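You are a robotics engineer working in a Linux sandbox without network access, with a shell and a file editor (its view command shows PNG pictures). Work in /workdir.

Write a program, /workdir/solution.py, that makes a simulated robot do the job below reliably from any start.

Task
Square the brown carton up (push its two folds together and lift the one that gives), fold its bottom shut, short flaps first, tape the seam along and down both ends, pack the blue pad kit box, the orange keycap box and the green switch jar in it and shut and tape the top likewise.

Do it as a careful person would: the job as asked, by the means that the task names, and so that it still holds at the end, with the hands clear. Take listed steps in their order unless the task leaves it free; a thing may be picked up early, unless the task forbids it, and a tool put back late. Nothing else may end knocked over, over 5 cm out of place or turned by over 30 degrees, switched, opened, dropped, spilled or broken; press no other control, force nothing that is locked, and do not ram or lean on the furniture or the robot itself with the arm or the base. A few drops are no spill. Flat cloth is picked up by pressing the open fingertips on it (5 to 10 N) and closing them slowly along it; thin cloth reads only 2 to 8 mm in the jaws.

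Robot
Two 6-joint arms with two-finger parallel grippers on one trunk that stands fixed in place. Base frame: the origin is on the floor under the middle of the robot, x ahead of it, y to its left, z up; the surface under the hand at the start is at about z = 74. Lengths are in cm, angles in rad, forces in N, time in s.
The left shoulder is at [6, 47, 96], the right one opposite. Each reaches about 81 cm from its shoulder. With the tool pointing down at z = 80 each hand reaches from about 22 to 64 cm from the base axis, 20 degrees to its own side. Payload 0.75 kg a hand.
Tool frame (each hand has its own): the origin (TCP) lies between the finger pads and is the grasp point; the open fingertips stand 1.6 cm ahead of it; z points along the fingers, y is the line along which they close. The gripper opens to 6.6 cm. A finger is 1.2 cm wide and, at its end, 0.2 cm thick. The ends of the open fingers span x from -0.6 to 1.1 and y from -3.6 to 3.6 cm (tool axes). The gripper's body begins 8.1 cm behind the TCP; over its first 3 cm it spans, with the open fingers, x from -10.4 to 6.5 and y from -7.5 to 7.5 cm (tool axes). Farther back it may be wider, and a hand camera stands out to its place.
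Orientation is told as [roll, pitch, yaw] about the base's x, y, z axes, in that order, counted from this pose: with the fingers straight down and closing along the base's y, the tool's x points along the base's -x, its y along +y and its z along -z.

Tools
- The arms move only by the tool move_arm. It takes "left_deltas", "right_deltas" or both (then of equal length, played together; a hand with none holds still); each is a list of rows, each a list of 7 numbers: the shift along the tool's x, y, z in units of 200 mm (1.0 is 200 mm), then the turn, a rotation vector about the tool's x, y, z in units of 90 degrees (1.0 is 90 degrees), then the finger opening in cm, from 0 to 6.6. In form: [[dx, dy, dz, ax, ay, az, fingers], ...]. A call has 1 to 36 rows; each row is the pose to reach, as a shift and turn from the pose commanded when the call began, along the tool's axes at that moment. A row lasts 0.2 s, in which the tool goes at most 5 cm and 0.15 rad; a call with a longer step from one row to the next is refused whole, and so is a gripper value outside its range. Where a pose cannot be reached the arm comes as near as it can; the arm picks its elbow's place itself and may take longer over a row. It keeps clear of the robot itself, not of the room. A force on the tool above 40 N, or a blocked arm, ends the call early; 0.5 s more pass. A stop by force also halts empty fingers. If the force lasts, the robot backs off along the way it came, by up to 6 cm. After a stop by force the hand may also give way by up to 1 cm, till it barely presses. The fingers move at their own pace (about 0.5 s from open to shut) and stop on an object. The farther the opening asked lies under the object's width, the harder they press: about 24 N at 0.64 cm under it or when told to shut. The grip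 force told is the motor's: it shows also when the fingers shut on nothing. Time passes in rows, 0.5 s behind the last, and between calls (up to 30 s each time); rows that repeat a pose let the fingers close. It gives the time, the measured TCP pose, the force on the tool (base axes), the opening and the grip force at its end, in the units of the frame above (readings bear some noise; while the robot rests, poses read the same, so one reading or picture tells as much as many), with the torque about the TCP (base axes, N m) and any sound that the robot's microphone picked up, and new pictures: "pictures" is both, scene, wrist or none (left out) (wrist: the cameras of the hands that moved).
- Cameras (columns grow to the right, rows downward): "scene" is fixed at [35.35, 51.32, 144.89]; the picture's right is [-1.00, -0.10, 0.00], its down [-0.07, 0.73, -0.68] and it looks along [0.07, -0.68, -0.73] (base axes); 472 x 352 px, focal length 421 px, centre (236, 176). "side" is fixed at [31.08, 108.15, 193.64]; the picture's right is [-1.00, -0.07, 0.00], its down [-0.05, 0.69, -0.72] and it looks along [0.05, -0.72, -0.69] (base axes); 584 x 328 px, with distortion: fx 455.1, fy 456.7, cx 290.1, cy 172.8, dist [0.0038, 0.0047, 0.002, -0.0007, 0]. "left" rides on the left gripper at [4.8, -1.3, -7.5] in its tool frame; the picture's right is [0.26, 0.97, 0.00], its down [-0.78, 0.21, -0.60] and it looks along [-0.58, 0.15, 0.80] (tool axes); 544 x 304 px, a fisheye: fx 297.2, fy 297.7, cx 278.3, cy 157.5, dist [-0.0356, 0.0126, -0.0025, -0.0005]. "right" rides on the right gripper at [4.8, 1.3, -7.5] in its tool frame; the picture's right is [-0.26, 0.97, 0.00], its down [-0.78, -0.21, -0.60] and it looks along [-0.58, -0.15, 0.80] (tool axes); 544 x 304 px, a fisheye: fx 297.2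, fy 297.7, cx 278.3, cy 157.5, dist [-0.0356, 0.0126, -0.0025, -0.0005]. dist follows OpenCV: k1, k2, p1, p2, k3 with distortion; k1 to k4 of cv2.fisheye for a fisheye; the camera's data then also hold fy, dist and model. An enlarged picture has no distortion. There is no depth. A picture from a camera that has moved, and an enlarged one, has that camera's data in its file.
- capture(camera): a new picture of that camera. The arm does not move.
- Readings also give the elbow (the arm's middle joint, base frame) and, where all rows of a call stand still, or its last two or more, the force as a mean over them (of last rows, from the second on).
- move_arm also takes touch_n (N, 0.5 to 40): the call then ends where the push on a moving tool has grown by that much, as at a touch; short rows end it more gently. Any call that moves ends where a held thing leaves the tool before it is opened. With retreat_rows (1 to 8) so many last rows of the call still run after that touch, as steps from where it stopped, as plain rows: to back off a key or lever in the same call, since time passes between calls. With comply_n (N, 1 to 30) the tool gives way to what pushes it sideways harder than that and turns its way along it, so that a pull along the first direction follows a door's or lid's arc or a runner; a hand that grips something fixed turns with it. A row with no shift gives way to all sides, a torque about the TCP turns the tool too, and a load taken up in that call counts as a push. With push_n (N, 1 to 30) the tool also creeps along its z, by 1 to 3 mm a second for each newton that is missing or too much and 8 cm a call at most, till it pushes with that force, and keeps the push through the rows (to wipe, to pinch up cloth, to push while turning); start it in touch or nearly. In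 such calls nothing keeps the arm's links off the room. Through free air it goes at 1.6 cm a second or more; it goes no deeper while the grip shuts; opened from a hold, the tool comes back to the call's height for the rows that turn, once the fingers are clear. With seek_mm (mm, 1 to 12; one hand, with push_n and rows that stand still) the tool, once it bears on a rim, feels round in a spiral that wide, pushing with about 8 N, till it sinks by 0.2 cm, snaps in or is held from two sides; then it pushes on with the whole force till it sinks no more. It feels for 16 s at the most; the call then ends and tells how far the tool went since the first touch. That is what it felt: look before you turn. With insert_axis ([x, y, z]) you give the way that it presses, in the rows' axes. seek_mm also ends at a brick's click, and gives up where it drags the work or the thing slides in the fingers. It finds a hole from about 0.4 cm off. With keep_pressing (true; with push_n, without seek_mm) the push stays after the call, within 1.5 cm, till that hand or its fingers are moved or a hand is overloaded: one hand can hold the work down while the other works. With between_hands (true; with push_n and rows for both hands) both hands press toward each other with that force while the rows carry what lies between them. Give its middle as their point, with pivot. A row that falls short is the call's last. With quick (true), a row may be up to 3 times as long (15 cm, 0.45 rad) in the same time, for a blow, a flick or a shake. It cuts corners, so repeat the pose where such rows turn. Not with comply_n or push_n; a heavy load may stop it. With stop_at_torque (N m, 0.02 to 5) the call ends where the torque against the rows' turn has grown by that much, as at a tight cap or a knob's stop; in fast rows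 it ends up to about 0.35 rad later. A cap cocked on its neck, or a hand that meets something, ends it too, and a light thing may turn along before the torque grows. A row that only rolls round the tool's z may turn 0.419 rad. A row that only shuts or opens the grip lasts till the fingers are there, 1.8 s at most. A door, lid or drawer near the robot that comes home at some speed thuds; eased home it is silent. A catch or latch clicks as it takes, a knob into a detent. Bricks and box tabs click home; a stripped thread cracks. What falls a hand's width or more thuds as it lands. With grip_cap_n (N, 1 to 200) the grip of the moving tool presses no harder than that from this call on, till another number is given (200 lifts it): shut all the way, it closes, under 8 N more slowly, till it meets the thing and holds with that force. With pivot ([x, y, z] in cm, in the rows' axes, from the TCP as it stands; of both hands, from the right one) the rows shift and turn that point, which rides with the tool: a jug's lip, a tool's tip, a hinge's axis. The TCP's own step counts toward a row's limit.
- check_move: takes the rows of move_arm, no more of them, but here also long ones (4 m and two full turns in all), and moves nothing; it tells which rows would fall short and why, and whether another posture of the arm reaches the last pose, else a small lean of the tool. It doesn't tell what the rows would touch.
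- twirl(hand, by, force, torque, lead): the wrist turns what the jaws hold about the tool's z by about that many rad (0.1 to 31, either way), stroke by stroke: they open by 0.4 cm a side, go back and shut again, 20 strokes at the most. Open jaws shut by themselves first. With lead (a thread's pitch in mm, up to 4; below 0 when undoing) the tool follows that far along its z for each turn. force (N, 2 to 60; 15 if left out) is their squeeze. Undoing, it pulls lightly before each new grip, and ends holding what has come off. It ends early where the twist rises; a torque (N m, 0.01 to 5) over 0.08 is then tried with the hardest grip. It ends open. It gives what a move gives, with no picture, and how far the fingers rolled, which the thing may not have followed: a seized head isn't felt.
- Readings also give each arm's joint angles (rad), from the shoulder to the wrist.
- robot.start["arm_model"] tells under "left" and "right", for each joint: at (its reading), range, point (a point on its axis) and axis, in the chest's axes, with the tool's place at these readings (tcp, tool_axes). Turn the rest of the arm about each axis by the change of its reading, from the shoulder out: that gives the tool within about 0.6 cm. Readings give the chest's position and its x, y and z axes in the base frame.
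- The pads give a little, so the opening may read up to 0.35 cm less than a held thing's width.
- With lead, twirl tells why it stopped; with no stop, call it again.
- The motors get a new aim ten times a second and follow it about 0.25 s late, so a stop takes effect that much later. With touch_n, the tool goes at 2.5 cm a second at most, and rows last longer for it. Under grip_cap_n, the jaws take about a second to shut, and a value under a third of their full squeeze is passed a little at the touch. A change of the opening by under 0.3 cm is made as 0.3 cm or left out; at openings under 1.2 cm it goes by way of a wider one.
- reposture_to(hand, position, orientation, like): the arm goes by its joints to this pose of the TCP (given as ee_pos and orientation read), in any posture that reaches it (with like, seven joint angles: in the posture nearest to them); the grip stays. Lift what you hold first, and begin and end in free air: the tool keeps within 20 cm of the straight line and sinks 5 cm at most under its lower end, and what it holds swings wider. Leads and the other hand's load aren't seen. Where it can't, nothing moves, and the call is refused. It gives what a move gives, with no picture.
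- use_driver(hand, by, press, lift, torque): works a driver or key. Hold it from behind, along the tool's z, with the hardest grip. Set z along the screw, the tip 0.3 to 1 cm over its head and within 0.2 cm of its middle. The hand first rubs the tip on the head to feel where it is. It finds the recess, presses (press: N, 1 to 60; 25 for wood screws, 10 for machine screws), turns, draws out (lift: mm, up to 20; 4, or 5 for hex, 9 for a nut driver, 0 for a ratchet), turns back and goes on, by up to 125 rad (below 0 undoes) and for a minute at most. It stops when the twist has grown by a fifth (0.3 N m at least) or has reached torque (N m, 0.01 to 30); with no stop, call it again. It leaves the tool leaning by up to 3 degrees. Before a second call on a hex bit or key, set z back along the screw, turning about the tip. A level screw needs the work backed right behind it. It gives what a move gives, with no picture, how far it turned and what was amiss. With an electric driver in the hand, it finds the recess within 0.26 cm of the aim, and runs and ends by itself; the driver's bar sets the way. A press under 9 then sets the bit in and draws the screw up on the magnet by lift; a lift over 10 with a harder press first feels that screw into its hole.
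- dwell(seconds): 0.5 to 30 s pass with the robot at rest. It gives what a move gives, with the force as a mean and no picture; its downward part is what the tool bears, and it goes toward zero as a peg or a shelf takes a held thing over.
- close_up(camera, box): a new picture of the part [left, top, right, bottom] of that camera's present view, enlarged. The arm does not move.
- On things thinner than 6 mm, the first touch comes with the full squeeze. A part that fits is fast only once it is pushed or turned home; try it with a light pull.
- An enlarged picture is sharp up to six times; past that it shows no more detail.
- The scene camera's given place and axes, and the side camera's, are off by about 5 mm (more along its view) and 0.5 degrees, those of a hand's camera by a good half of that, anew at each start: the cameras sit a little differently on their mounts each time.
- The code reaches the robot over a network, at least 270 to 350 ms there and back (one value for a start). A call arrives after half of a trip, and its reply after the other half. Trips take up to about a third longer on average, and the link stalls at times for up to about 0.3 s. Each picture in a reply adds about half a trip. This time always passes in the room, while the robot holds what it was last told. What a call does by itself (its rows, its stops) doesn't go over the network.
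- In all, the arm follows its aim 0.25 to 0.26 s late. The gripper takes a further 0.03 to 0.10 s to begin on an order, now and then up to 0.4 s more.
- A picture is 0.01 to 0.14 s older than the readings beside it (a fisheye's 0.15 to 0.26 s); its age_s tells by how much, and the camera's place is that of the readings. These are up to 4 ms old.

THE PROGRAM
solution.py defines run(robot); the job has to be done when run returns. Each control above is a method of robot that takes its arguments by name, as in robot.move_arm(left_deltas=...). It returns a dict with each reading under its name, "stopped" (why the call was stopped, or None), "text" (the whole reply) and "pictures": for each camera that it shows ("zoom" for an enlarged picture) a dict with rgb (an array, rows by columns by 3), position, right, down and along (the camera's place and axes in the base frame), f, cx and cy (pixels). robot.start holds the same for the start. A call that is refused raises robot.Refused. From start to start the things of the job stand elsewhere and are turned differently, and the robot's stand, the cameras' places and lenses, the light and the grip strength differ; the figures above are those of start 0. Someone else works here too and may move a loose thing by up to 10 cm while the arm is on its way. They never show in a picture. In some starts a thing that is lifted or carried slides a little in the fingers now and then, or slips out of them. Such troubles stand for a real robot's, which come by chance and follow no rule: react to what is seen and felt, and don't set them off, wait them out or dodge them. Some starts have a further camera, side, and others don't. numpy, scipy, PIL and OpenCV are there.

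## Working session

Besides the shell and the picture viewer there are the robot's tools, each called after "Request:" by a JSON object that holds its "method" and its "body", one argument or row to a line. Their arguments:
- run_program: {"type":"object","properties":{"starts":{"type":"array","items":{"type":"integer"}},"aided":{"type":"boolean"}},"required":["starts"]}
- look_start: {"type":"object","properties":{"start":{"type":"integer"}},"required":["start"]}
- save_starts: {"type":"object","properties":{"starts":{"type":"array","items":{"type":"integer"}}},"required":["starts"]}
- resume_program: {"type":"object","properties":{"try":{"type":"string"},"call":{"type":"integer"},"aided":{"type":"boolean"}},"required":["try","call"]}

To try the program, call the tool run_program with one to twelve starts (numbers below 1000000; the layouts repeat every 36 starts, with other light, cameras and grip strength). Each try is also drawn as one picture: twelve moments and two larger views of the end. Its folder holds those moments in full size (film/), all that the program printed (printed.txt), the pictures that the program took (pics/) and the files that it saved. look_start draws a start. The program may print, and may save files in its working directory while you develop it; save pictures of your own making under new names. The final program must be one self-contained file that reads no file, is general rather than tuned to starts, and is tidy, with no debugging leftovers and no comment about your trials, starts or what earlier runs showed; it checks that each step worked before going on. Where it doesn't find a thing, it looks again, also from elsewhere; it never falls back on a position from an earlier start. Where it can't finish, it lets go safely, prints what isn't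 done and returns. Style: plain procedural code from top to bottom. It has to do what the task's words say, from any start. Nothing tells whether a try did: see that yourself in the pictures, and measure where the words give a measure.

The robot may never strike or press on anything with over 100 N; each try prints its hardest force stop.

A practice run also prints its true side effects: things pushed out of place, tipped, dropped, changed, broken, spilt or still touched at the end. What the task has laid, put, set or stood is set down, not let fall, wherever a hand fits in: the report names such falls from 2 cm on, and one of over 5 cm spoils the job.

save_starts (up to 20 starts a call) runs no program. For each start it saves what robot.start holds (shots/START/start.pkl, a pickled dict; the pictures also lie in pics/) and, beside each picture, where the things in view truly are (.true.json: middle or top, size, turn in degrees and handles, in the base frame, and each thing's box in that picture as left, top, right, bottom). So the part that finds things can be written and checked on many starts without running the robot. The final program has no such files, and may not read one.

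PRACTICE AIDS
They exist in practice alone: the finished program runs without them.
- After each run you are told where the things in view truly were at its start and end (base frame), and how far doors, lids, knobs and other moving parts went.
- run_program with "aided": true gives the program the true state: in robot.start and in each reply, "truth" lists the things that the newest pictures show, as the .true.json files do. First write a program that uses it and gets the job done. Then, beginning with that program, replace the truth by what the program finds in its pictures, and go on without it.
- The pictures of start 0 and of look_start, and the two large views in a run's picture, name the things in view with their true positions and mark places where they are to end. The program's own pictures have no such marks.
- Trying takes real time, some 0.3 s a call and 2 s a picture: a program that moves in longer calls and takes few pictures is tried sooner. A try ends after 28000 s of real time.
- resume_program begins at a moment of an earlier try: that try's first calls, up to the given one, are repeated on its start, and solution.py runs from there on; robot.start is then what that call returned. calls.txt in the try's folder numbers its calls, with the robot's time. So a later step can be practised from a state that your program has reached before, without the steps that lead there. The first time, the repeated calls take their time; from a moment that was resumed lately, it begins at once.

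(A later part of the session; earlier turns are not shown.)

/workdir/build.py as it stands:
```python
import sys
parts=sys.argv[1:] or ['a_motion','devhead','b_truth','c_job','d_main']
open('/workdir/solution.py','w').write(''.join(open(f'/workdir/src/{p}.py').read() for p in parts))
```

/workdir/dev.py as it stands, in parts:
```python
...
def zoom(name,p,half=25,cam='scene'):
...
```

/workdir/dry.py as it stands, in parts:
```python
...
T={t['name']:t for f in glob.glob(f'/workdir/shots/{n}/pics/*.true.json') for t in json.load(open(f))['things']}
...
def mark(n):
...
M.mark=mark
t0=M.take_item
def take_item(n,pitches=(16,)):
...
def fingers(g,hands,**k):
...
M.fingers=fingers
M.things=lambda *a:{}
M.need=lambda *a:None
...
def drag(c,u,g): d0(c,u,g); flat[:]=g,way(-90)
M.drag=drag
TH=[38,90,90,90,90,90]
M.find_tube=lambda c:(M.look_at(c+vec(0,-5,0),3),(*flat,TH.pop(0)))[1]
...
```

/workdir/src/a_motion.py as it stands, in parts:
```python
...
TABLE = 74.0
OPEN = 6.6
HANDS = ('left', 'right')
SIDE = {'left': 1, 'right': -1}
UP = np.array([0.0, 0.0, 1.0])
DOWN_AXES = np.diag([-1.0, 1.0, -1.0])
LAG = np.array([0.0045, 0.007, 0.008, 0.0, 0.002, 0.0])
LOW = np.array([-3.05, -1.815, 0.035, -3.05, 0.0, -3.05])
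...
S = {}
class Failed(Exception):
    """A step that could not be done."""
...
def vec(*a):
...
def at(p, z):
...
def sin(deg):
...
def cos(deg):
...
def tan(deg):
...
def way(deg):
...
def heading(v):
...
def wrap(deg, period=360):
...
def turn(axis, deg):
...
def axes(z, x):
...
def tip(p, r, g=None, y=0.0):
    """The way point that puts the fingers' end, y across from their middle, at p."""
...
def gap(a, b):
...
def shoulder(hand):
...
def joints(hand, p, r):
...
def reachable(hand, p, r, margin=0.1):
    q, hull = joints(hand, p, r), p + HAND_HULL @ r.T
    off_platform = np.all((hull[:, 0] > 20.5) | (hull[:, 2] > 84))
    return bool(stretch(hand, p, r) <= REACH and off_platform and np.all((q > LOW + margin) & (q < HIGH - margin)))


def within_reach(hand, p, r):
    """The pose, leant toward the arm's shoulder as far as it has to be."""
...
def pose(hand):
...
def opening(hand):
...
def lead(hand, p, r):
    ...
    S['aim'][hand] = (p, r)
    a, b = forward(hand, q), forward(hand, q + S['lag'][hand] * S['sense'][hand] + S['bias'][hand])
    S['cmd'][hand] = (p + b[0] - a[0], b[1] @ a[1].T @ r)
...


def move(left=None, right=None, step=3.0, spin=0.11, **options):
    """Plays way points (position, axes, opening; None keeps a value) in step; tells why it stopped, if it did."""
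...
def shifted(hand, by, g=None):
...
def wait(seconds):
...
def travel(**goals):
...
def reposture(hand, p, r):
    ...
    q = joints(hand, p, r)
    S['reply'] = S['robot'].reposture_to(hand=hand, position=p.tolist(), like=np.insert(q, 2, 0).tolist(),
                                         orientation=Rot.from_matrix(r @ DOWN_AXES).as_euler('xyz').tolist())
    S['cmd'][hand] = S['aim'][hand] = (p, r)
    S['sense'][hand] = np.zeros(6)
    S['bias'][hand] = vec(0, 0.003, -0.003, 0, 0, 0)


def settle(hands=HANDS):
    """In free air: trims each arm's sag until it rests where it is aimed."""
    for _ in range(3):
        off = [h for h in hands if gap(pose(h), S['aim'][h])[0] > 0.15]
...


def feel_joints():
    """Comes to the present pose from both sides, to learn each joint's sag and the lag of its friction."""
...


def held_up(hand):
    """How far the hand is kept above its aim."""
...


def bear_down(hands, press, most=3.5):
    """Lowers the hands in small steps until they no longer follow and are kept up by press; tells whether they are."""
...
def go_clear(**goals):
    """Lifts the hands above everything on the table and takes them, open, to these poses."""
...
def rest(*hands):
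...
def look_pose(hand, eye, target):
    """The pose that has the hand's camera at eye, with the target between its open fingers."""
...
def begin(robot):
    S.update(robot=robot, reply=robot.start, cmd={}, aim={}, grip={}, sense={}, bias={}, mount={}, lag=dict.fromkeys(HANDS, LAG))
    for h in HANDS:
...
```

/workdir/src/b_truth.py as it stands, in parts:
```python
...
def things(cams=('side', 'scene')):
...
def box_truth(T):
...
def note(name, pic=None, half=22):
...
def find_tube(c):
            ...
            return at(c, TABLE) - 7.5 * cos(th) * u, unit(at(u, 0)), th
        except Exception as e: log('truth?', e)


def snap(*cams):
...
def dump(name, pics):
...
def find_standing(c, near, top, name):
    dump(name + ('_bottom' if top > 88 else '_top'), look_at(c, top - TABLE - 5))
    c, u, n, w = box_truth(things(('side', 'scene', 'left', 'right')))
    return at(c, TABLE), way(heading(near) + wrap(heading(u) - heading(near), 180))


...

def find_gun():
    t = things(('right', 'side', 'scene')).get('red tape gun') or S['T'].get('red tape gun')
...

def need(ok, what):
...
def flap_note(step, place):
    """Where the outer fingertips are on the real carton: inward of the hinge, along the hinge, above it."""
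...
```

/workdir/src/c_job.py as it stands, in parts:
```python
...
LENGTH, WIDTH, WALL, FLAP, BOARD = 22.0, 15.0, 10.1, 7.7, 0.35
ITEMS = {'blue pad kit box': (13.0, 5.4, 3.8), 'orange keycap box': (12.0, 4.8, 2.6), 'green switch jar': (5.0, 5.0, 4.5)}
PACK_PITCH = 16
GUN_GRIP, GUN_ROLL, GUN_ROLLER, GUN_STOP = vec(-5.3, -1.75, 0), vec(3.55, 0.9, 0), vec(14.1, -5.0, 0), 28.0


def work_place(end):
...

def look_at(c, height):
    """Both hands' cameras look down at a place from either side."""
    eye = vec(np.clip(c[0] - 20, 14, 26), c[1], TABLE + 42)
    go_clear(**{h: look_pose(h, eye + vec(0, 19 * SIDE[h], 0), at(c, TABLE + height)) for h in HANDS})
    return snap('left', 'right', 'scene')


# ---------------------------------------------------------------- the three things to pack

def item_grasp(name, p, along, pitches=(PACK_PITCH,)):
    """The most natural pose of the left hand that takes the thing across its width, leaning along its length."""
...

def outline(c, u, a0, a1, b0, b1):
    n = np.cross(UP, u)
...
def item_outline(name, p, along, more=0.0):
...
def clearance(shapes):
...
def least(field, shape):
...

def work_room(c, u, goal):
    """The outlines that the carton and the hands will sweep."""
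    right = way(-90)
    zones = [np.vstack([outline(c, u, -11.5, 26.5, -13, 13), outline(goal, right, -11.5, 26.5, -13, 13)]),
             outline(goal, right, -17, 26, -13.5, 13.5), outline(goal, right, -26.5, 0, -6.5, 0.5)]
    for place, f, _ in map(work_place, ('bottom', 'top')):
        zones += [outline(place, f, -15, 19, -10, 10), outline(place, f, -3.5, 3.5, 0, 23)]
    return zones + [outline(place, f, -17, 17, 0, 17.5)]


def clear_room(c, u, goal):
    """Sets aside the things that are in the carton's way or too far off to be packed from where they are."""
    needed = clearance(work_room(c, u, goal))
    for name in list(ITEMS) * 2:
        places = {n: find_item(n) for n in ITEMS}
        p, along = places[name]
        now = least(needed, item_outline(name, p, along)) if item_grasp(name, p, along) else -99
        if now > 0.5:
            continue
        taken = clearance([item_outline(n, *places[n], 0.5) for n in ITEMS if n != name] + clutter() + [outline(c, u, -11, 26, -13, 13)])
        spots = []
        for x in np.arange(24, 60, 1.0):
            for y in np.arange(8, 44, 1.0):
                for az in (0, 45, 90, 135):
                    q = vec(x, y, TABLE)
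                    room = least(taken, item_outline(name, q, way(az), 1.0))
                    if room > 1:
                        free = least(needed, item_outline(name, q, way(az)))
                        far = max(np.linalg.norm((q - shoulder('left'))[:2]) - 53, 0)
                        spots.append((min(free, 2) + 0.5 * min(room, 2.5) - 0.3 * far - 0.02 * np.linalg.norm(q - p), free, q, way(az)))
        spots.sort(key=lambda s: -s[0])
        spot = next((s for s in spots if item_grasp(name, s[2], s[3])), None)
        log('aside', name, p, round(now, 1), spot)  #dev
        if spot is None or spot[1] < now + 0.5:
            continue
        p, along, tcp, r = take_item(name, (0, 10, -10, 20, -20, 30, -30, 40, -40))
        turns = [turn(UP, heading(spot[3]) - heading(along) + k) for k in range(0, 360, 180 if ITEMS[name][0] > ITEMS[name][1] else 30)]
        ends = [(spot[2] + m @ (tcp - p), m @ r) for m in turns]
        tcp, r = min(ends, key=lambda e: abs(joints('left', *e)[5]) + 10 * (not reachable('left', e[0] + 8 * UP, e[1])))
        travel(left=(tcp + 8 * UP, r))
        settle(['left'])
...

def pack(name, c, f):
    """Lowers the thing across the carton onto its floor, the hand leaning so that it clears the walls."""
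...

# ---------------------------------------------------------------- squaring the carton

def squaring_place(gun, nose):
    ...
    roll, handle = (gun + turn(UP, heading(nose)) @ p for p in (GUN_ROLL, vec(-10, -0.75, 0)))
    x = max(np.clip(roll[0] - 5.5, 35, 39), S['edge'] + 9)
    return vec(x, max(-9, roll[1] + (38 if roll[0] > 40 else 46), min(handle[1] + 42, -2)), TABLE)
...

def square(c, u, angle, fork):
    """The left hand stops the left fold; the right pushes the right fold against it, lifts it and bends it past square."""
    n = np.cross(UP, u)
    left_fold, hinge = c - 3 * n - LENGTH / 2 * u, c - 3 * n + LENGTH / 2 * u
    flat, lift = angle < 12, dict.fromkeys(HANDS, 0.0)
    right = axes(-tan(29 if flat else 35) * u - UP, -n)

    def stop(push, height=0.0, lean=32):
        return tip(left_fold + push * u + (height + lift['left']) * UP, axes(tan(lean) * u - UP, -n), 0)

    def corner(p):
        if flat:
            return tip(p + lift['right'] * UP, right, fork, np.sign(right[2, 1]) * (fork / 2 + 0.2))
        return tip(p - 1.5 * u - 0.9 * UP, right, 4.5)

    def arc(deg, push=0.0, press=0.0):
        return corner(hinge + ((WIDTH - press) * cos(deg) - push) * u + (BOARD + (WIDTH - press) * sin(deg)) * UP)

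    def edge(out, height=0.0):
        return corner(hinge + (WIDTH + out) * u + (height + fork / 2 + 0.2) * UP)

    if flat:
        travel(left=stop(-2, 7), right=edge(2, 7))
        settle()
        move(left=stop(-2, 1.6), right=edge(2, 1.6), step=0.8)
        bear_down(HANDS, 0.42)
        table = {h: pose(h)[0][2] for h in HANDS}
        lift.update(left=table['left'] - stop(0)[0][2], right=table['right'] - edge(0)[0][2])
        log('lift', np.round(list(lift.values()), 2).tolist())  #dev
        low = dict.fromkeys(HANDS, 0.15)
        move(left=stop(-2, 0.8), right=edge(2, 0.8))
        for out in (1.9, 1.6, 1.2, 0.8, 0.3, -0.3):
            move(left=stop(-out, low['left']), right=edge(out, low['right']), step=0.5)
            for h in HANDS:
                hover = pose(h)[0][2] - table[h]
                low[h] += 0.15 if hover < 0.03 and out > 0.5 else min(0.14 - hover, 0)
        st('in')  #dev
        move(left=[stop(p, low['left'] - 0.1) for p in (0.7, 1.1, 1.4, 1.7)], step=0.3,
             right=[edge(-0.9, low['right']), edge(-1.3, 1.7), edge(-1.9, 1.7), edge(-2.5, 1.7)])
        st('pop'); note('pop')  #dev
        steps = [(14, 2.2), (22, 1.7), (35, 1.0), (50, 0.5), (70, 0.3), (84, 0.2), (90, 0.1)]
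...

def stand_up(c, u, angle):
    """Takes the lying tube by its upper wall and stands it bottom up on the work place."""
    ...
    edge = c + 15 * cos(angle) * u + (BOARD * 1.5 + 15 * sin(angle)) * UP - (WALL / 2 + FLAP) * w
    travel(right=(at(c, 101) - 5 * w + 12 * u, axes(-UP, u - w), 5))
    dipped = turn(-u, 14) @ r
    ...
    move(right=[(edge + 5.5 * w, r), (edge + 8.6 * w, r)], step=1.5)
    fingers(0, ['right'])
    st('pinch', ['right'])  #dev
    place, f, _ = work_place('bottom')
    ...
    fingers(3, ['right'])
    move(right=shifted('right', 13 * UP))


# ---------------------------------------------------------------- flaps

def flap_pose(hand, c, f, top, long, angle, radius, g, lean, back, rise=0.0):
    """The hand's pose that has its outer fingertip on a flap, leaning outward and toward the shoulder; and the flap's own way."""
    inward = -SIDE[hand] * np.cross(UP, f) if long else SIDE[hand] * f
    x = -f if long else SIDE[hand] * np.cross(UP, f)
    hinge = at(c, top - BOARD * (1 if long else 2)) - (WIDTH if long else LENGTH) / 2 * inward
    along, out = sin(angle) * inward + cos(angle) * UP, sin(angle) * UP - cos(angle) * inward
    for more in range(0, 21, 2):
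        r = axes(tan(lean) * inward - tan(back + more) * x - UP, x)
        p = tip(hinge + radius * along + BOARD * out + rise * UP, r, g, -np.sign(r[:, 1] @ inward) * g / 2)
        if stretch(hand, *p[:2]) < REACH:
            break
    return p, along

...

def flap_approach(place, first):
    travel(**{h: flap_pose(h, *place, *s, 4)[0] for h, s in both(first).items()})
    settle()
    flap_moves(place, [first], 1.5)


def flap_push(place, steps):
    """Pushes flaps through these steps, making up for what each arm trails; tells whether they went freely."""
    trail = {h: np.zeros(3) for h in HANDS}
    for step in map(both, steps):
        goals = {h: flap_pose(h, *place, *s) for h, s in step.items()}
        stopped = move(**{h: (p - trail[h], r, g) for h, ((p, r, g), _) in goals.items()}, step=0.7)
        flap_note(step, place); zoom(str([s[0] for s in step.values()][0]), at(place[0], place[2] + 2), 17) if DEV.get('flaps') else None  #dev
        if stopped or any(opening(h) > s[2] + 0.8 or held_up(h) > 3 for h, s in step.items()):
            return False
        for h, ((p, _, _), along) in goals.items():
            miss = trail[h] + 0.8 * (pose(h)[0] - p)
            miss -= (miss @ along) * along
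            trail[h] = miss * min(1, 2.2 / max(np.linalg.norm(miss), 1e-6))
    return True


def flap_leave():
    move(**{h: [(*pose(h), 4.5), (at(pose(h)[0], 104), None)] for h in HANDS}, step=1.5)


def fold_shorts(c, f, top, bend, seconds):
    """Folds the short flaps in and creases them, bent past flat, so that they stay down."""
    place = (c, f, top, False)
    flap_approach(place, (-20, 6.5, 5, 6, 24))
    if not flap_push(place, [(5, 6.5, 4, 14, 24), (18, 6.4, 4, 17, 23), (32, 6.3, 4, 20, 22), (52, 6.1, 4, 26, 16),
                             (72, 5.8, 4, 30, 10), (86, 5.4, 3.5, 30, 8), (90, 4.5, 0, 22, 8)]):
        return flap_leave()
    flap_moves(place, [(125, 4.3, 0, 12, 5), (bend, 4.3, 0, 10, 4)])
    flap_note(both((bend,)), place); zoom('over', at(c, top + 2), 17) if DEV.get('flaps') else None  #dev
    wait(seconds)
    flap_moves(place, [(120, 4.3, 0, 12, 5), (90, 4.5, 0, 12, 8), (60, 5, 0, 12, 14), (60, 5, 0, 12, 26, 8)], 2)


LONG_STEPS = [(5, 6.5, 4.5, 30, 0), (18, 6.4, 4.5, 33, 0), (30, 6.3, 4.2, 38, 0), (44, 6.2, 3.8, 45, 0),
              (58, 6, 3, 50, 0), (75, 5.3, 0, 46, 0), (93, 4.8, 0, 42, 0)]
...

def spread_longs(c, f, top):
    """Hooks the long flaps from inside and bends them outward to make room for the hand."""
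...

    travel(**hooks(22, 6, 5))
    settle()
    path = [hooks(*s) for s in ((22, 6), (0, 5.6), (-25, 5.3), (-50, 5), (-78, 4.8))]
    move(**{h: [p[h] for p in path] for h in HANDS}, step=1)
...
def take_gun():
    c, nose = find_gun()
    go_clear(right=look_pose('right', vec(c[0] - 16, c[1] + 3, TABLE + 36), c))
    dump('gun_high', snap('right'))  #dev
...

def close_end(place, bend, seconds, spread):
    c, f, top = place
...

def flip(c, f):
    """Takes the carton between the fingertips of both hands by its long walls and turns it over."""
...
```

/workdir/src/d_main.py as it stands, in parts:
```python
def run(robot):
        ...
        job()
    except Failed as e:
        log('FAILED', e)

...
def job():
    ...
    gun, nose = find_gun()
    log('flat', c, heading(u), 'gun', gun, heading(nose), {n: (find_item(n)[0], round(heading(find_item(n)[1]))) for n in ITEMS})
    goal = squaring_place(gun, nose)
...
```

```bash
cd /workdir
python3 - <<'E'
a=open('src/a_motion.py').read()
i=a.index('def feel_joints'); j=a.index('def held_up'); a=a[:i]+a[j:]
a=a.replace("S['lag'][hand]","LAG").replace(", lag=dict.fromkeys(HANDS, LAG))",")").replace("LAG = np.array([0.0045, 0.007, 0.008, 0.0, 0.002, 0.0])","LAG = np.array([0.0045, 0.007, 0.008, 0.003, 0.002, 0.002])")
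a=a.replace("(hull[:, 0] > 20.5) | (hull[:, 2] > 84)","(hull[:, 0] > 21) | (hull[:, 2] > 85)")
i=a.index("    S['reply'] = S['robot'].reposture_to("); j=a.index('def settle(')
a=a[:i]+"""    try:
        S['reply'] = S['robot'].reposture_to(hand=hand, position=p.tolist(), like=np.insert(q, 2, 0).tolist(),
                                             orientation=Rot.from_matrix(r @ DOWN_AXES).as_euler('xyz').tolist())
    except S['robot'].Refused:
        p, r = pose(hand)
    S['cmd'][hand] = S['aim'][hand] = (p, r)
    S['sense'][hand] = np.zeros(6)


"""+a[j:]
a=a.replace("sense={}, bias={}, mount={})","sense={}, bias=dict.fromkeys(HANDS, vec(0, -0.002, -0.006, 0, 0, 0)), mount={})")
open('src/a_motion.py','w').write(a)

c=open('src/c_job.py').read()
def sub(start,end,new):
    global c
    i=c.index(start); j=c.index(end,i); c=c[:i]+new+c[j:]
sub("def look_at(","# ---------------------------------------------------------------- the three",'''def look_at(c, height):
    """Both hands' cameras look down at a place from either side."""
    eyes = {h: vec(np.clip(c[0] - 20, 14, 24), SIDE[h] * max(SIDE[h] * c[1] + 19, 8), TABLE + 42) for h in HANDS}
    go_clear(**{h: look_pose(h, eyes[h], at(c, TABLE + height)) for h in HANDS})
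    return snap('left', 'right', 'scene')


''')
sub("def item_grasp(","def outline(",'''def item_grasp(name, p, along, leans=PACK_LEANS):
    """The most natural pose of the left hand that takes the thing across its width."""
    length, width, height = ITEMS[name]
    natural = heading(shoulder('left') - p)
    ways = [heading(along), heading(along) + 180] if length > width else natural + np.arange(0, 360, 30)
    for pitch, tilt in leans:
        for az in sorted(ways, key=lambda a: abs(wrap(a - natural))):
            r = turn(way(az), tilt) @ axes(-UP - tan(pitch) * way(az), way(az))
            depth, ahead = (2.3, 1.3) if length > width else (1.8, 0.2)
            tcp = tip(at(p, TABLE + max(height - depth, 0.7)) - ahead * pitch / PACK_PITCH * way(az), r)[0]
            if reachable('left', tcp, r) and reachable('left', tcp + 8 * UP, r):
                return tcp, r
    return None


def holding(name):
    return -0.7 < opening('left') - ITEMS[name][1] < 0.4


def take_item(name, leans):
    """Looks again and again on the way down, grips the thing and lifts it; gives the grasp, or None if it has to be tried anew."""
    p, along = S['items'][name]
    tcp, r = item_grasp(name, p, along, leans)
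    go_clear(left=within_reach('left', at(tcp, 99), r))
    for height, slack in ((None, 5), (8, 3), (3.4, 1.3)):
        if height:
            move(left=(tcp + height * UP, r))
            settle(['left'])
        seen = find_item(name, snap('left'), f'item_{name.split()[0]}_{height}')
        grasp = seen and np.linalg.norm(seen[0] - p) < slack and item_grasp(name, *seen, leans)
        if not grasp or height and gap(grasp, (tcp, r))[1] > 0.7:
            log('moved', name, height, p, seen)  #dev
            return None
        (p, along), (tcp, r) = seen, grasp
    move(left=[(tcp + 3.2 * UP, r), (tcp, r)], step=1.2)
    if held_up('left') < 1:
        fingers(0, ['left'], grip_cap_n=12)
        move(left=(tcp + 1.5 * UP, r), step=1)
    st('took ' + name, ['left'])  #dev
    if holding(name):
        return tcp, r
    move(left=(tcp + 0.3 * UP, r) if opening('left') < 6 else (None, None))
    fingers(OPEN, ['left'], grip_cap_n=200)
    return None


''')
c=c.replace("PACK_PITCH = 16\n","PACK_PITCH = 16\nPACK_LEANS = [(PACK_PITCH, 0)]\nANY_LEANS = [(pitch, tilt) for tilt in (0, 8, -8, 14, -14) for pitch in (0, 10, -10, 20, -20, 30, -30, 40, -40)]\n")
sub("def work_room(","def pack(",'''def work_room(c, u, goal):
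    """The outlines that the carton and the hands will sweep."""
    right = way(-90)
    zones = [np.vstack([outline(c, u, -11.5, 26.5, -13, 13), outline(goal, right, -11.5, 26.5, -13, 13)]),
             outline(goal, right, -17, 26, -13.5, 13.5), outline(goal, right, -26.5, 0, -6.5, 0.5)]
    for place, f, _ in map(work_place, ('bottom', 'top')):
        zones += [outline(place, f, -15, 19, -10, 10), outline(place, f, -3.5, 3.5, 0, 23)]
    return zones + [outline(place, f, -17, 17, 0, 17.5)]


def better_spot(name, zones, carton):
    """A free spot for a thing that is in the way or cannot be packed from where it lies; None if it may stay."""
    needed, (p, along) = clearance(zones), S['items'][name]
    now = least(needed, item_outline(name, p, along)) if item_grasp(name, p, along) else -99
    if now > -0.5:
        return None
    taken = clearance([item_outline(n, *place, 0.5) for n, place in S['items'].items() if n != name] + clutter() + [carton])
    spots = []
    for x in np.arange(24, 60, 1.0):
        for y in np.arange(8, 44, 1.0):
            for az in (0, 45, 90, 135):
                q = vec(x, y, TABLE)
                room = least(taken, item_outline(name, q, way(az), 1.0))
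                if room > 1:
                    free = least(needed, item_outline(name, q, way(az)))
                    far = max(np.linalg.norm((q - shoulder('left'))[:2]) - 53, 0)
                    spots.append((min(free, 2) + 0.5 * min(room, 2.5) - 0.3 * far - 0.02 * np.linalg.norm(q - p), free, q, way(az)))
    spots.sort(key=lambda s: -s[0])
    spot = next((s for s in spots if item_grasp(name, s[2], s[3])), None)
    log('aside', name, p, round(now, 1), spot and spot[1:])  #dev
    return spot[2:] if spot and spot[1] > now + 1 else None


def set_aside(name, spot, direction):
    grasp = item_grasp(name, *S['items'][name], ANY_LEANS) and take_item(name, ANY_LEANS)
    if grasp:
        (p, along), (tcp, r) = S['items'][name], grasp
        turns = [turn(UP, heading(direction) - heading(along) + k) for k in range(0, 360, 180 if ITEMS[name][0] > ITEMS[name][1] else 30)]
        ends = [(spot + m @ (tcp - p), m @ r) for m in turns]
        move(left=(tcp + 7 * UP, r), step=2)
        tcp, r = min(ends, key=lambda e: abs(joints('left', *e)[5]) + 10 * (not reachable('left', e[0] + 8 * UP, e[1])))
        travel(left=(tcp + 7 * UP, r))
        move(left=(tcp + 2.5 * UP, r), step=2)
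        settle(['left'])
        move(left=(tcp - 0.2 * UP, r), step=1)
        fingers(OPEN, ['left'], grip_cap_n=200)
        move(left=(tcp + 10 * UP, r))
        S['items'][name] = (spot, direction)
    look_for_item(name)


def clear_room(zones, carton):
    """Sets aside the things that lie in these zones or too far off to be packed from where they are."""
    for name in list(S['items']) * 4:
        spot = better_spot(name, zones, carton)
        if spot:
            set_aside(name, *spot)


''')
sub("def pack(","# ---------------------------------------------------------------- squaring",'''def put_in(name, grasp, c, f):
    """Lowers the thing across the carton onto its floor, the hand leaning so that it clears the walls; tells whether it was held till there."""
    l, (tcp, r) = np.cross(UP, f), grasp
    length, width, height = ITEMS[name]
    end = {'blue pad kit box': -1, 'orange keycap box': 1}.get(name, 0)
    inside = r.T @ (S['items'][name][0] - tcp)
    m = turn(l, -17 * end) @ axes(-UP - tan(PACK_PITCH) * l, l)
    foot = at(c, TABLE + 2 * BOARD) + (end * (4 + width / 2) * f + width / 2 * sin(17) * UP if end else -2 * l - BOARD * UP)

    def carry(height):
        return within_reach('left', foot + height * UP - m @ inside, m)

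    move(left=[(tcp + 8 * UP, r), within_reach('left', at(tcp, 98), r)])
    if holding(name):
        travel(left=carry(20))
    held = holding(name)
    if held:
        move(left=carry(16), step=1.5)
        settle(['left'])
        move(left=[carry(h) for h in (10, 5, 1.5)], step=1.5)
        st('in', ['left'])  #dev
        move(left=carry(-0.2), step=0.6)
        st('down', ['left'])  #dev
        fingers(min(OPEN, width + 1.2), ['left'], grip_cap_n=200)
        move(left=[shifted('left', 3 * UP - end * f), carry(10), carry(19)], step=2)
        dump('packed_' + name.split()[0], snap('left'))  #dev
        log('  ', {k[:4]: (np.array([f, l, UP]) @ (vec(*t['centre']) - c), round(wrap(t['yaw'] - heading(l), 180))) for k, t in things(('left', 'scene')).items() if k in ITEMS})  #dev
    fingers(OPEN, ['left'], grip_cap_n=200)
    return held


def pack(name, place):
    for _ in range(5):
        c, f, _ = find_standing(*place, 'spread')
        look_for_item(name)
        spot = better_spot(name, [outline(c, f, -17, 17, -17, 16)], outline(c, f, -12, 12, -12, 12))
        if spot:
            set_aside(name, *spot)
        grasp = item_grasp(name, *S['items'][name]) and take_item(name, PACK_LEANS)
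        if grasp and put_in(name, grasp, c, f):
            del S['items'][name]
            return
    raise Failed(f'the {name} is not packed')


''')
c=c.replace("x = max(np.clip(roll[0] - 5.5, 35, 39), S['edge'] + 9)","x = max(np.clip(roll[0] - 5.5, 37, 39), S['edge'] + 9)")
sub("def square(","def stand_up(",'''def square(c, u, angle, fork):
    """The left hand stops the left fold; the right pushes the right fold against it, lifts it and bends it past square."""
    n = np.cross(UP, u)
    left_fold, hinge = c - 3 * n - LENGTH / 2 * u, c - 3 * n + LENGTH / 2 * u
    lift = dict.fromkeys(HANDS, 0.0)

    def stop(push, height=0.0, lean=32):
        return tip(left_fold + push * u + (height + lift['left']) * UP, axes(tan(lean) * u - UP, -n), 0)

    def fold(deg, push, press):
        return hinge + ((WIDTH - press) * cos(deg) - push) * u + (BOARD + (WIDTH - press) * sin(deg) + lift['right']) * UP

    def forked(p):
        r = axes(-tan(29) * u - UP, -n)
        return tip(p, r, fork, np.sign(r[2, 1]) * (fork / 2 + 0.2))

    def edge(out, height=0.0):
        return forked(fold(0, -out, 0) + (height + fork / 2 + 0.2 - BOARD) * UP)

    def astride(deg, push=0.0, press=0.0, g=4.5):
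        r = axes(-tan(35) * u - UP, -n)
        below = g * sin(35) - BOARD
        return tip(fold(deg, push, press) + (BOARD + below * max(tan(deg - 90), 0)) * u - below * UP, r, g, -np.sign(r[2, 1]) * g / 2)

    if angle < 12:
        travel(left=stop(-2, 7), right=edge(2, 7))
        settle()
        move(left=stop(-2, 1.6), right=edge(2, 1.6), step=0.8)
        bear_down(HANDS, 0.42)
        table = {h: pose(h)[0][2] for h in HANDS}
        lift.update(left=table['left'] - stop(0)[0][2], right=table['right'] - edge(0)[0][2])
        log('lift', np.round(list(lift.values()), 2).tolist())  #dev
        low = dict.fromkeys(HANDS, 0.15)
        move(left=stop(-2, 0.8), right=edge(2, 0.8))
        for out in (1.9, 1.6, 1.2, 0.8, 0.3, -0.3):
            move(left=stop(-out, low['left']), right=edge(out, low['right']), step=0.5)
            for h in HANDS:
                hover = pose(h)[0][2] - table[h]
                low[h] += 0.15 if hover < 0.03 and out > 0.5 else min(0.14 - hover, 0)
        stopped = move(left=[stop(p, low['left'] - 0.1) for p in (0.7, 1.1, 1.4, 1.7)], step=0.3,
                       right=[edge(-0.9, low['right']), edge(-1.3, 1.7), edge(-1.9, 1.7), edge(-2.5, 1.7)])
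        steps = [(14, 2.2), (22, 1.7), (35, 1.0), (50, 0.5), (70, 0.3)]
        stopped = stopped or move(left=[stop(min(p, 1.5), -0.2, np.clip(a - 10, 32, 43)) for a, p in steps],
                                  right=[forked(fold(a, p, a / 200)) for a, p in steps], step=0.7)
        st('70'); note('70')  #dev
        steps = [(78, 0.3, 0, 1.8), (84, 0.3, 0, 2.7), (88, 0.2, 0, 3.6), (90, 0.1, 0, 4.5)]
    else:
        travel(left=stop(-2, 7), right=astride(angle, -6, -4))
        settle()
        move(left=stop(-2, 1.6), right=astride(angle, -5, -0.8), step=0.8)
        bear_down(['left'], 0.42)
        lift['left'] = pose('left')[0][2] - stop(0)[0][2]
        stopped = move(left=stop(0, -0.15), right=astride(angle, 0, -0.8), step=0.8)
        steps = [(a, 0.3, -0.6) for a in np.linspace(angle, 90, 6)[1:]]
    stopped = stopped or move(left=[stop(0.3, -0.2, np.clip(s[0] - 10, 32, 43)) for s in steps], right=[astride(*s) for s in steps], step=0.6)
    st('90', ['right']); note('90')  #dev
    if stopped or not bear_down(['right'], 0.5, 2.5):
        if S['aim']['right'][0][2] > TABLE + 12:
            move(right=[astride(a) for a in (80, 65, 50, 35)], step=1)
        move(left=shifted('left', -2 * u + 2 * UP), right=shifted('right', 4 * u + UP, 4.5), step=1)
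        return
    press = astride(90)[0][2] - S['aim']['right'][0][2]
    st('pressed', ['right']); log('press', round(press, 2))  #dev
    move(right=astride(95, 0, press), step=0.7)
    move(left=[stop(-6, 3, 43), stop(-16, 18, 43)])
    move(right=[astride(a, 0, press - 0.4 * (a > 115)) for a in range(100, 137, 4)], step=0.8)
    st('136', ['right']); note('136')  #dev
    wait(4)
    move(right=[astride(a, 0, press - 0.8) for a in range(130, 89, -5)], step=0.6)
    st('back', ['right']); note('back')  #dev
    move(right=[shifted('right', u + 1.5 * UP), shifted('right', 3 * u + 5 * UP)], step=0.8)


''')
sub("    travel(right=(at(c, 101)","    fingers(0, ['right'])\n    st('pinch'",'''    travel(right=(*within_reach('right', at(c, 101) - 5 * w + 12 * u, axes(-UP, u - w)), OPEN))

    def enter(depth, rise=0.0):
        poses = [(edge + depth * w + (rise - max(depth, 0) / 2 * tan(dip)) * UP, turn(-u, dip) @ r) for dip in range(0, 27, 2)]
        return next((p for p in poses if reachable('right', *p)), poses[-1])

    if move(right=[enter(-3.5, 6), enter(-3.5, 0.8)] + [enter(d) for d in (-1, 2, 5, 7, 8.6)], step=1.5):
        return move(right=[enter(-3.5, 0.8), enter(-3.5, 8)], step=1.5)
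''')
c=c.replace("""    move(right=shifted('right', 13 * UP))

""",'''    move(right=shifted('right', 13 * UP))


def shift_carton(c, f, top, goal, g):
    """Takes the open carton by its right long flap and wall and sets it down where it should stand."""
    def grip(p, f, rise):
        return at(p, top + FLAP - BOARD - 7.5 + rise) - (WIDTH + BOARD) / 2 * np.cross(UP, f), axes(-UP, -f)

    travel(right=(*within_reach('right', *grip(c, f, 12)), OPEN))
    settle(['right'])
    move(right=[within_reach('right', *grip(c, f, 8)), grip(c, f, 0)], step=1.5)
    fingers(0, ['right'])
    move(right=[grip(c, f, 1.2), grip(goal, g, 1.2), grip(goal, g, -0.2)], step=1)
    fingers(4, ['right'])
    move(right=within_reach('right', *grip(goal, g, 13)))

''')
sub("def flap_approach(","def spread_longs(",'''def flap_approach(place, first):
    travel(**{h: flap_pose(h, *place, *s, 4)[0] for h, s in both(first).items()})
    flap_moves(place, [first], 1.5)
    settle()


def flap_push(place, steps):
    """Pushes flaps through these steps, making up for what each arm trails; tells whether they went freely."""
    trail = {h: np.zeros(3) for h in HANDS}
    for step in map(both, steps):
        goals = {h: flap_pose(h, *place, *s) for h, s in step.items()}
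        stopped = move(**{h: (p - trail[h], r, g) for h, ((p, r, g), _) in goals.items()}, step=0.7)
        flap_note(step, place); zoom(str([s[0] for s in step.values()][0]), at(place[0], place[2] + 2), 17) if DEV.get('flaps') else None  #dev
        if stopped or any(opening(h) > s[2] + 0.8 or held_up(h) > 3.5 for h, s in step.items()):
            return False
        for h, ((p, _, _), along) in goals.items():
            miss = trail[h] + 0.8 * (pose(h)[0] - p)
            miss -= (miss @ along) * along * (step[h][0] < 100)
            trail[h] = miss * min(1, 2.6 / max(np.linalg.norm(miss), 1e-6))
    return True


def flap_leave():
    move(**{h: (*pose(h), 4.5) for h in HANDS}, step=1.5)
    move(**{h: within_reach(h, at(pose(h)[0], 103), pose(h)[1]) for h in HANDS}, step=1.5)


SHORT_STEPS = [(-24, 5, 5, 8, 24), (5, 5, 4.4, 14, 24), (20, 5, 4.4, 17, 23), (36, 5, 4.4, 21, 20), (54, 5, 4.4, 26, 15),
               (72, 5, 4.4, 29, 10), (90, 5, 4.4, 30, 7), (98, 4.8, 2.6, 27, 6), (108, 4.6, 0, 22, 6), (122, 4.5, 0, 15, 5),
               (133, 4.4, 0, 11, 5), (142, 4.3, 0, 7, 5), (149, 4.3, 0, 5, 5), (155, 4.3, 0, 4, 5)]
LONG_STEPS = [(-22, 4.8, 4.8, 28, 0), (5, 4.8, 4.2, 30, 0), (18, 4.8, 4.2, 33, 0), (31, 4.8, 4.2, 38, 0), (45, 4.8, 4.2, 45, 0),
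              (62, 4.8, 3.6, 51, 0), (78, 4.8, 2.6, 50, 0), (93, 4.8, 1.6, 46, 0)]
LONG_RELEASE = [(70, 5, 1.6, 44, 0), (45, 5.2, 1.6, 42, 0), (30, 5.5, 1.6, 42, 0, 5)]


def fold_shorts(c, f, top, now, most):
    """Folds the short flaps in and creases them, bent past flat, so that they stay down."""
    place = (c, f, top, False)
    steps = [{h: max((t for t in SHORT_STEPS if t[0] <= min(s[0], most[h]))) for h in HANDS} for s in SHORT_STEPS if s[0] > min(now - 35, 60)]
    flap_approach(place, steps[0])
    if not flap_push(place, steps[1:] + steps[-1:]):
        return flap_leave()
    flap_moves(place, [(120, 4.3, 0, 14, 5), (90, 4.5, 0, 14, 8), (60, 5, 0, 14, 14), (60, 5, 0, 14, 26, 8)], 1.5)


def fold_longs(c, f, top):
    """Folds and creases both long flaps at once."""
    place = (c, f, top, True)
    flap_approach(place, LONG_STEPS[0])
    if not flap_push(place, LONG_STEPS[1:] + LONG_STEPS[-1:]):
        return flap_leave()
    flap_moves(place, LONG_RELEASE, 1.5)


def fold_longs_in_turn(c, f, top):
    """The left hand, astride its long flap, keeps the near short flap down while the right folds the other; then it folds its own."""
    place = (c - 5 * f, f, top, True)
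    flap_approach(place, {'left': (-50, 7.5, OPEN, 12, 5), 'right': (-55, 5.2, 4.8, 28, 0)})
    astride = (0, -1.4, 5.8, 10, 5)
    steps = [{'left': (-55, 5, OPEN, 12, 5), 'right': (-35, 5, 4.8, 28, 0)}, {'left': (-65, 2.3, OPEN, 12, 5), 'right': LONG_STEPS[0]},
             {'left': astride, 'right': (-12, 4.8, 4.2, 28, 0)}] + [{'left': astride, 'right': s} for s in LONG_STEPS[1:-1] + [(94, 4, 0, 42, 0)]]
    if not flap_push(place, steps):
        return flap_leave()
    flap_moves(place, [{'left': s} for s in ((-70, 2, OPEN, 12, 5), (-45, 5.5, OPEN, 15, 5), (-38, 5, 4.8, 28, 0))], 1.5)
    if not flap_push(place, [{'left': s} for s in [(-15, 4.8, 4.2, 28, 0)] + LONG_STEPS[1:] + LONG_STEPS[-1:]]):
        return flap_leave()
    flap_moves(place, LONG_RELEASE, 1.5)


''')
c=c.replace("""    travel(**hooks(22, 6, 5))
    settle()
    path = [hooks(*s) for s in ((22, 6), (0, 5.6), (-25, 5.3), (-50, 5), (-78, 4.8))]""","""    travel(**hooks(24, 5, 6))
    move(**hooks(24, 5), step=1.5)
    settle()
    path = [hooks(*s) for s in ((0, 4.8), (-25, 4.8), (-50, 4.8), (-78, 4.8))]""")
sub("def close_end(","def flip(",'''def stand_ready(end):
    """Finds the open carton and sees that it stands on its work place."""
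    goal, g, top = work_place(end)
    c, f = goal, g
    for last in (False, False, True):
        c, f, _ = find_standing(c, f, top, 'open')
        log('ready?', c - goal, round(heading(f) - heading(g)))  #dev
        if last or np.linalg.norm(c - goal) < 1.6 and abs(wrap(heading(f) - heading(g))) < 6:
            return c, f, top
        shift_carton(c, f, top, goal, g)
        c, f = goal, g


def close_end(end, c, f, top):
    """Shuts and tapes the carton's upper end; gives its place."""
    packed = end == 'top'
    most, least_rest = ({'left': 133, 'right': 149}, vec(70, 82)) if packed else (both(155), vec(86, 86))
    c, f, flaps = find_standing(c, f, top, 'spread') if packed else (c, f, np.zeros(4))
    for _ in range(3):
        fold_shorts(c, f, top, min(flaps[:2]), most)
        c, f, flaps = find_standing(c, f, top, 'shorts')
        note('shorts'); mark('shorts')  #dev
        if all(flaps[:2] > least_rest):
            break
    need(min(flaps[:2]) > 65, f'the short {end} flaps are not folded')
    for attempt in range(3):
        (fold_longs_in_turn if (packed or attempt) and min(flaps[2:]) < 20 else fold_longs)(c, f, top)
        c, f, flaps = find_standing(c, f, top, 'longs')
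        note('released'); mark('longs')  #dev
        if min(flaps[2:]) > 44:
            break
    need(min(flaps[2:]) > 38, f'the long {end} flaps are not folded')
    return tape_end(c, f, top)


def tape_end(c, f, top):
    rest('left')
    path = take_gun()
    tape(c, f, top)
    return_gun(path)
    l = np.cross(UP, f)
    go_clear(right=look_pose('right', at(c, top + 15) + 22 * f - 19 * l, at(c, top - 2) + 11 * f))
    dump('far_wall', snap('right'))  #dev
    c, f, flaps = find_standing(c, f, top, 'taped')
    note('closed', True, 14); mark('closed')  #dev
    need(min(flaps[2:]) > 80, 'tape')
    return c, f


''')
c=c.replace("    c, nose = find_gun()\n    go_clear(right=look_pose('right', vec(c[0] - 16","    c, nose = find_gun()\n    go_clear(right=look_pose('right', vec(c[0] - 16")
open('src/c_job.py','w').write(c)

b=open('src/b_truth.py').read()
i=b.index("    c, u, n, w = box_truth(things(('side', 'scene', 'left', 'right')))"); j=b.index("def find_gun")
b=b[:i]+'''    T = things(('side', 'scene', 'left', 'right')); c, u, n, w = box_truth(T)
    f = way(heading(near) + wrap(heading(u) - heading(near), 180))
    need(abs(w[2]) > 0.98 and (w[2] < 0) == (top > 88), 'not standing')
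    return at(c, TABLE), f, flap_truth(T, f)


def flap_truth(T, f):
    c, u, n, w = box_truth(T); end = 'bottom' if w[2] < 0 else 'top'; s = np.sign(u @ f); t = np.sign(n @ np.cross(UP, f))
    names = ['left', 'right'][::int(s)] + ['back', 'front'][::int(t)]
    return np.array([(T.get(k) or S['T'].get(k) or {'now': 0})['now'] for k in (f'brown carton {x} {end} flap' for x in names)], float)


def find_item(name, pics, tag):
    dump(tag, pics)
    t = S['T'][name]
    S['items'][name] = at(t['centre'], TABLE), way(t['yaw'])
    return S['items'][name]


def look_for_item(name):
    p = S['items'][name][0]
    go_clear(left=look_pose('left', vec(max(p[0] - 16, 18), max(p[1], 10) + 8, TABLE + 36), p))
    find_item(name, snap('left', 'scene'), 'look_' + name.split()[0])


'''+b[j:]
open('src/b_truth.py','w').write(b)

d=open('src/d_main.py').read()
d=d.replace("""    except Failed as e:
        log('FAILED', e)""","""    except Exception as e:
        import traceback
        log('FAILED', e if isinstance(e, Failed) else traceback.format_exc()[-700:])""")
i=d.index("    log('flat', c")
d=d[:i]+'''    S['items'] = {n: (at(S['T'][n]['centre'], TABLE), way(S['T'][n]['yaw'])) for n in ITEMS}
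    goal = squaring_place(gun, nose)
    rest('right')
    clear_room(work_room(c, u, goal), outline(c, u, -11, 26, -13, 13))
    c, u, angle = find_tube(c)
    mark('cleared')
    for _ in range(3):
        if np.linalg.norm(c - goal) < 1.5 and abs(heading(u) + 90) < 4:
            break
        drag(c, u, goal)
        c, u, angle = find_tube(goal)
        log('dragged', c, round(heading(u)), goal)
    mark('dragged')
    for fork in (1.0, 0.8, 1.25, 1.0):
        square(c, u, angle, fork)
        c, u, angle = find_tube(c + vec(0, 5, 0))
        note('squared'); mark('squared')
        if angle > 76:
            break
    rest('left')
    need(76 < angle < 105, 'square')
    stand_up(c, u, angle)
    note('standing'); mark('standing')
    flip(*close_end('bottom', *stand_ready('bottom')))
    note('flipped'); mark('flipped')
    place = stand_ready('top')
    spread_longs(*place)
    mark('spread')
    for name in ITEMS:
        pack(name, place)
    note('packed', True, 14); mark('packed')
    close_end('top', *place)
    log('DONE')
'''
open('src/d_main.py','w').write(d)
y=open('dry.py').read()
i=y.index("t0=M.take_item"); j=y.index("M.things=")
y=y[:i]+"M.holding=lambda n:True\nM.flap_note=lambda *a:None\nM.find_item=lambda n,*a:S['items'][n]\n"+y[j:]
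import re
y=re.sub(r"M.find_standing=.*","M.find_standing=lambda c,f,top,n:(M.look_at(c,top-79),(c+OFF.pop() if n=='open' else c,f,vec(90,90,*([-33,-33] if n!='longs' else [52,52])) if n in('shorts','longs') else vec(90,90,90,90) if n=='taped' else np.zeros(4)))[1]\nOFF=[0,vec(2,2,0)]*2",y)
y=re.sub(r"M.find_item=lambda n:.*\n","",y).replace("TH=[38,90,90,90,90,90]","TH=[2,2,38,90,90,90]")
open('dry.py','w').write(y)
E
python3 build.py; python3 dry.py 30 | grep -v "^aside" | cut -c1-150
```

```text
-- cleared | l d58.5 q3 0.42 q4 0.37..1.80 q5 1.03 | r d50.1 q3 0.27 q4 1.42..1.71 q5 0.88
dragged [39. -8. 74.] -90 [39. -8. 74.]
-- dragged | l d54.9 q3 0.08 q4 0.42..1.55 q5 1.71 | r d43.8 q3 0.18 q4 0.63..1.54 q5 1.81
lift [1.6, 1.6]
press 0.0
-- squared | l d53.0 q3 1.42 q4 0.48..1.53 q5 0.55 | r d42.1 q3 0.93 q4 0.65..1.50 q5 0.76
press -0.6
-- squared | l d51.7 q3 1.42 q4 0.48..1.53 q5 0.55 | r d42.1 q3 0.90 q4 0.62..1.50 q5 0.63
  LIMIT 115 right ['body'] [31.9 -8.  89. ] [1.41, 0.6, 1.91, -1.58, 1.31, 0.93] 39.6
-- standing | l d50.5 q3 0.07 q4 1.55..1.62 q5 0.34 | r d54.3 q3 1.76 q4 1.01..1.62 q5 1.15
ready? [2. 2. 0.] 0
ready? [0. 0. 0.] 0
-- shorts | l d51.6 q3 0.19 q4 0.91..1.60 q5 0.79 | r d56.1 q3 0.45 q4 1.21..1.65 q5 1.15
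-- longs | l d55.9 q3 0.46 q4 1.23..1.36 q5 0.53 | r d43.5 q3 0.35 q4 0.83..1.36 q5 0.91
-- hold | l d56.9 q3 0.78 q4 1.13..1.62 q5 1.39 | r d57.4 q3 0.35 q4 0.71..1.55 q5 3.00
-- hover | r d57.0 q3 0.03 q4 1.27..1.30 q5 0.66
-- mid | r d56.6 q3 0.15 q4 1.00..1.34 q5 0.73
-- taped | l d54.2 q3 0.91 q4 0.72..1.22 q5 1.14 | r d55.3 q3 1.18 q4 1.16..1.53 q5 0.70
None
-- closed | l d50.8 q3 0.77 q4 1.01..1.36 q5 0.43 | r d58.1 q3 0.45 q4 0.71..1.84 q5 3.00
-- flipped | l d47.7 q3 1.88 q4 1.34..1.46 q5 2.51 | r d40.2 q3 2.38 q4 1.27..1.58 q5 2.60
ready? [2. 2. 0.] 0
ready? [0. 0. 0.] 0
-- spread | l d51.9 q3 1.72 q4 0.87..1.46 q5 2.67 | r d54.0 q3 2.13 q4 0.73..1.64 q5 2.81
   {}
   {}
   {}
-- packed | l d58.5 q3 0.44 q4 0.42..1.69 q5 1.33 | r d46.6 q3 0.08 q4 1.24..1.44 q5 1.20
-- shorts | l d58.3 q3 0.26 q4 0.65..1.45 q5 0.91 | r d57.9 q3 0.46 q4 1.09..1.51 q5 0.74
-- longs | l d51.5 q3 0.14 q4 0.95..1.45 q5 0.66 | r d43.5 q3 0.37 q4 0.51..1.44 q5 1.11
-- hold | l d51.2 q3 0.83 q4 0.88..1.62 q5 1.61 | r d55.2 q3 0.28 q4 0.71..1.55 q5 3.00
-- hover | r d54.9 q3 0.00 q4 1.05..1.07 q5 0.61
-- mid | r d54.5 q3 0.14 q4 0.81..1.12 q5 0.70
-- taped | l d49.2 q3 1.13 q4 0.52..0.96 q5 1.25 | r d52.7 q3 1.22 q4 0.95..1.45 q5 0.81
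None
-- closed | l d49.0 q3 0.90 q4 0.90..1.45 q5 0.38 | r d58.0 q3 0.46 q4 0.71..1.75 q5 3.00
DONE
```

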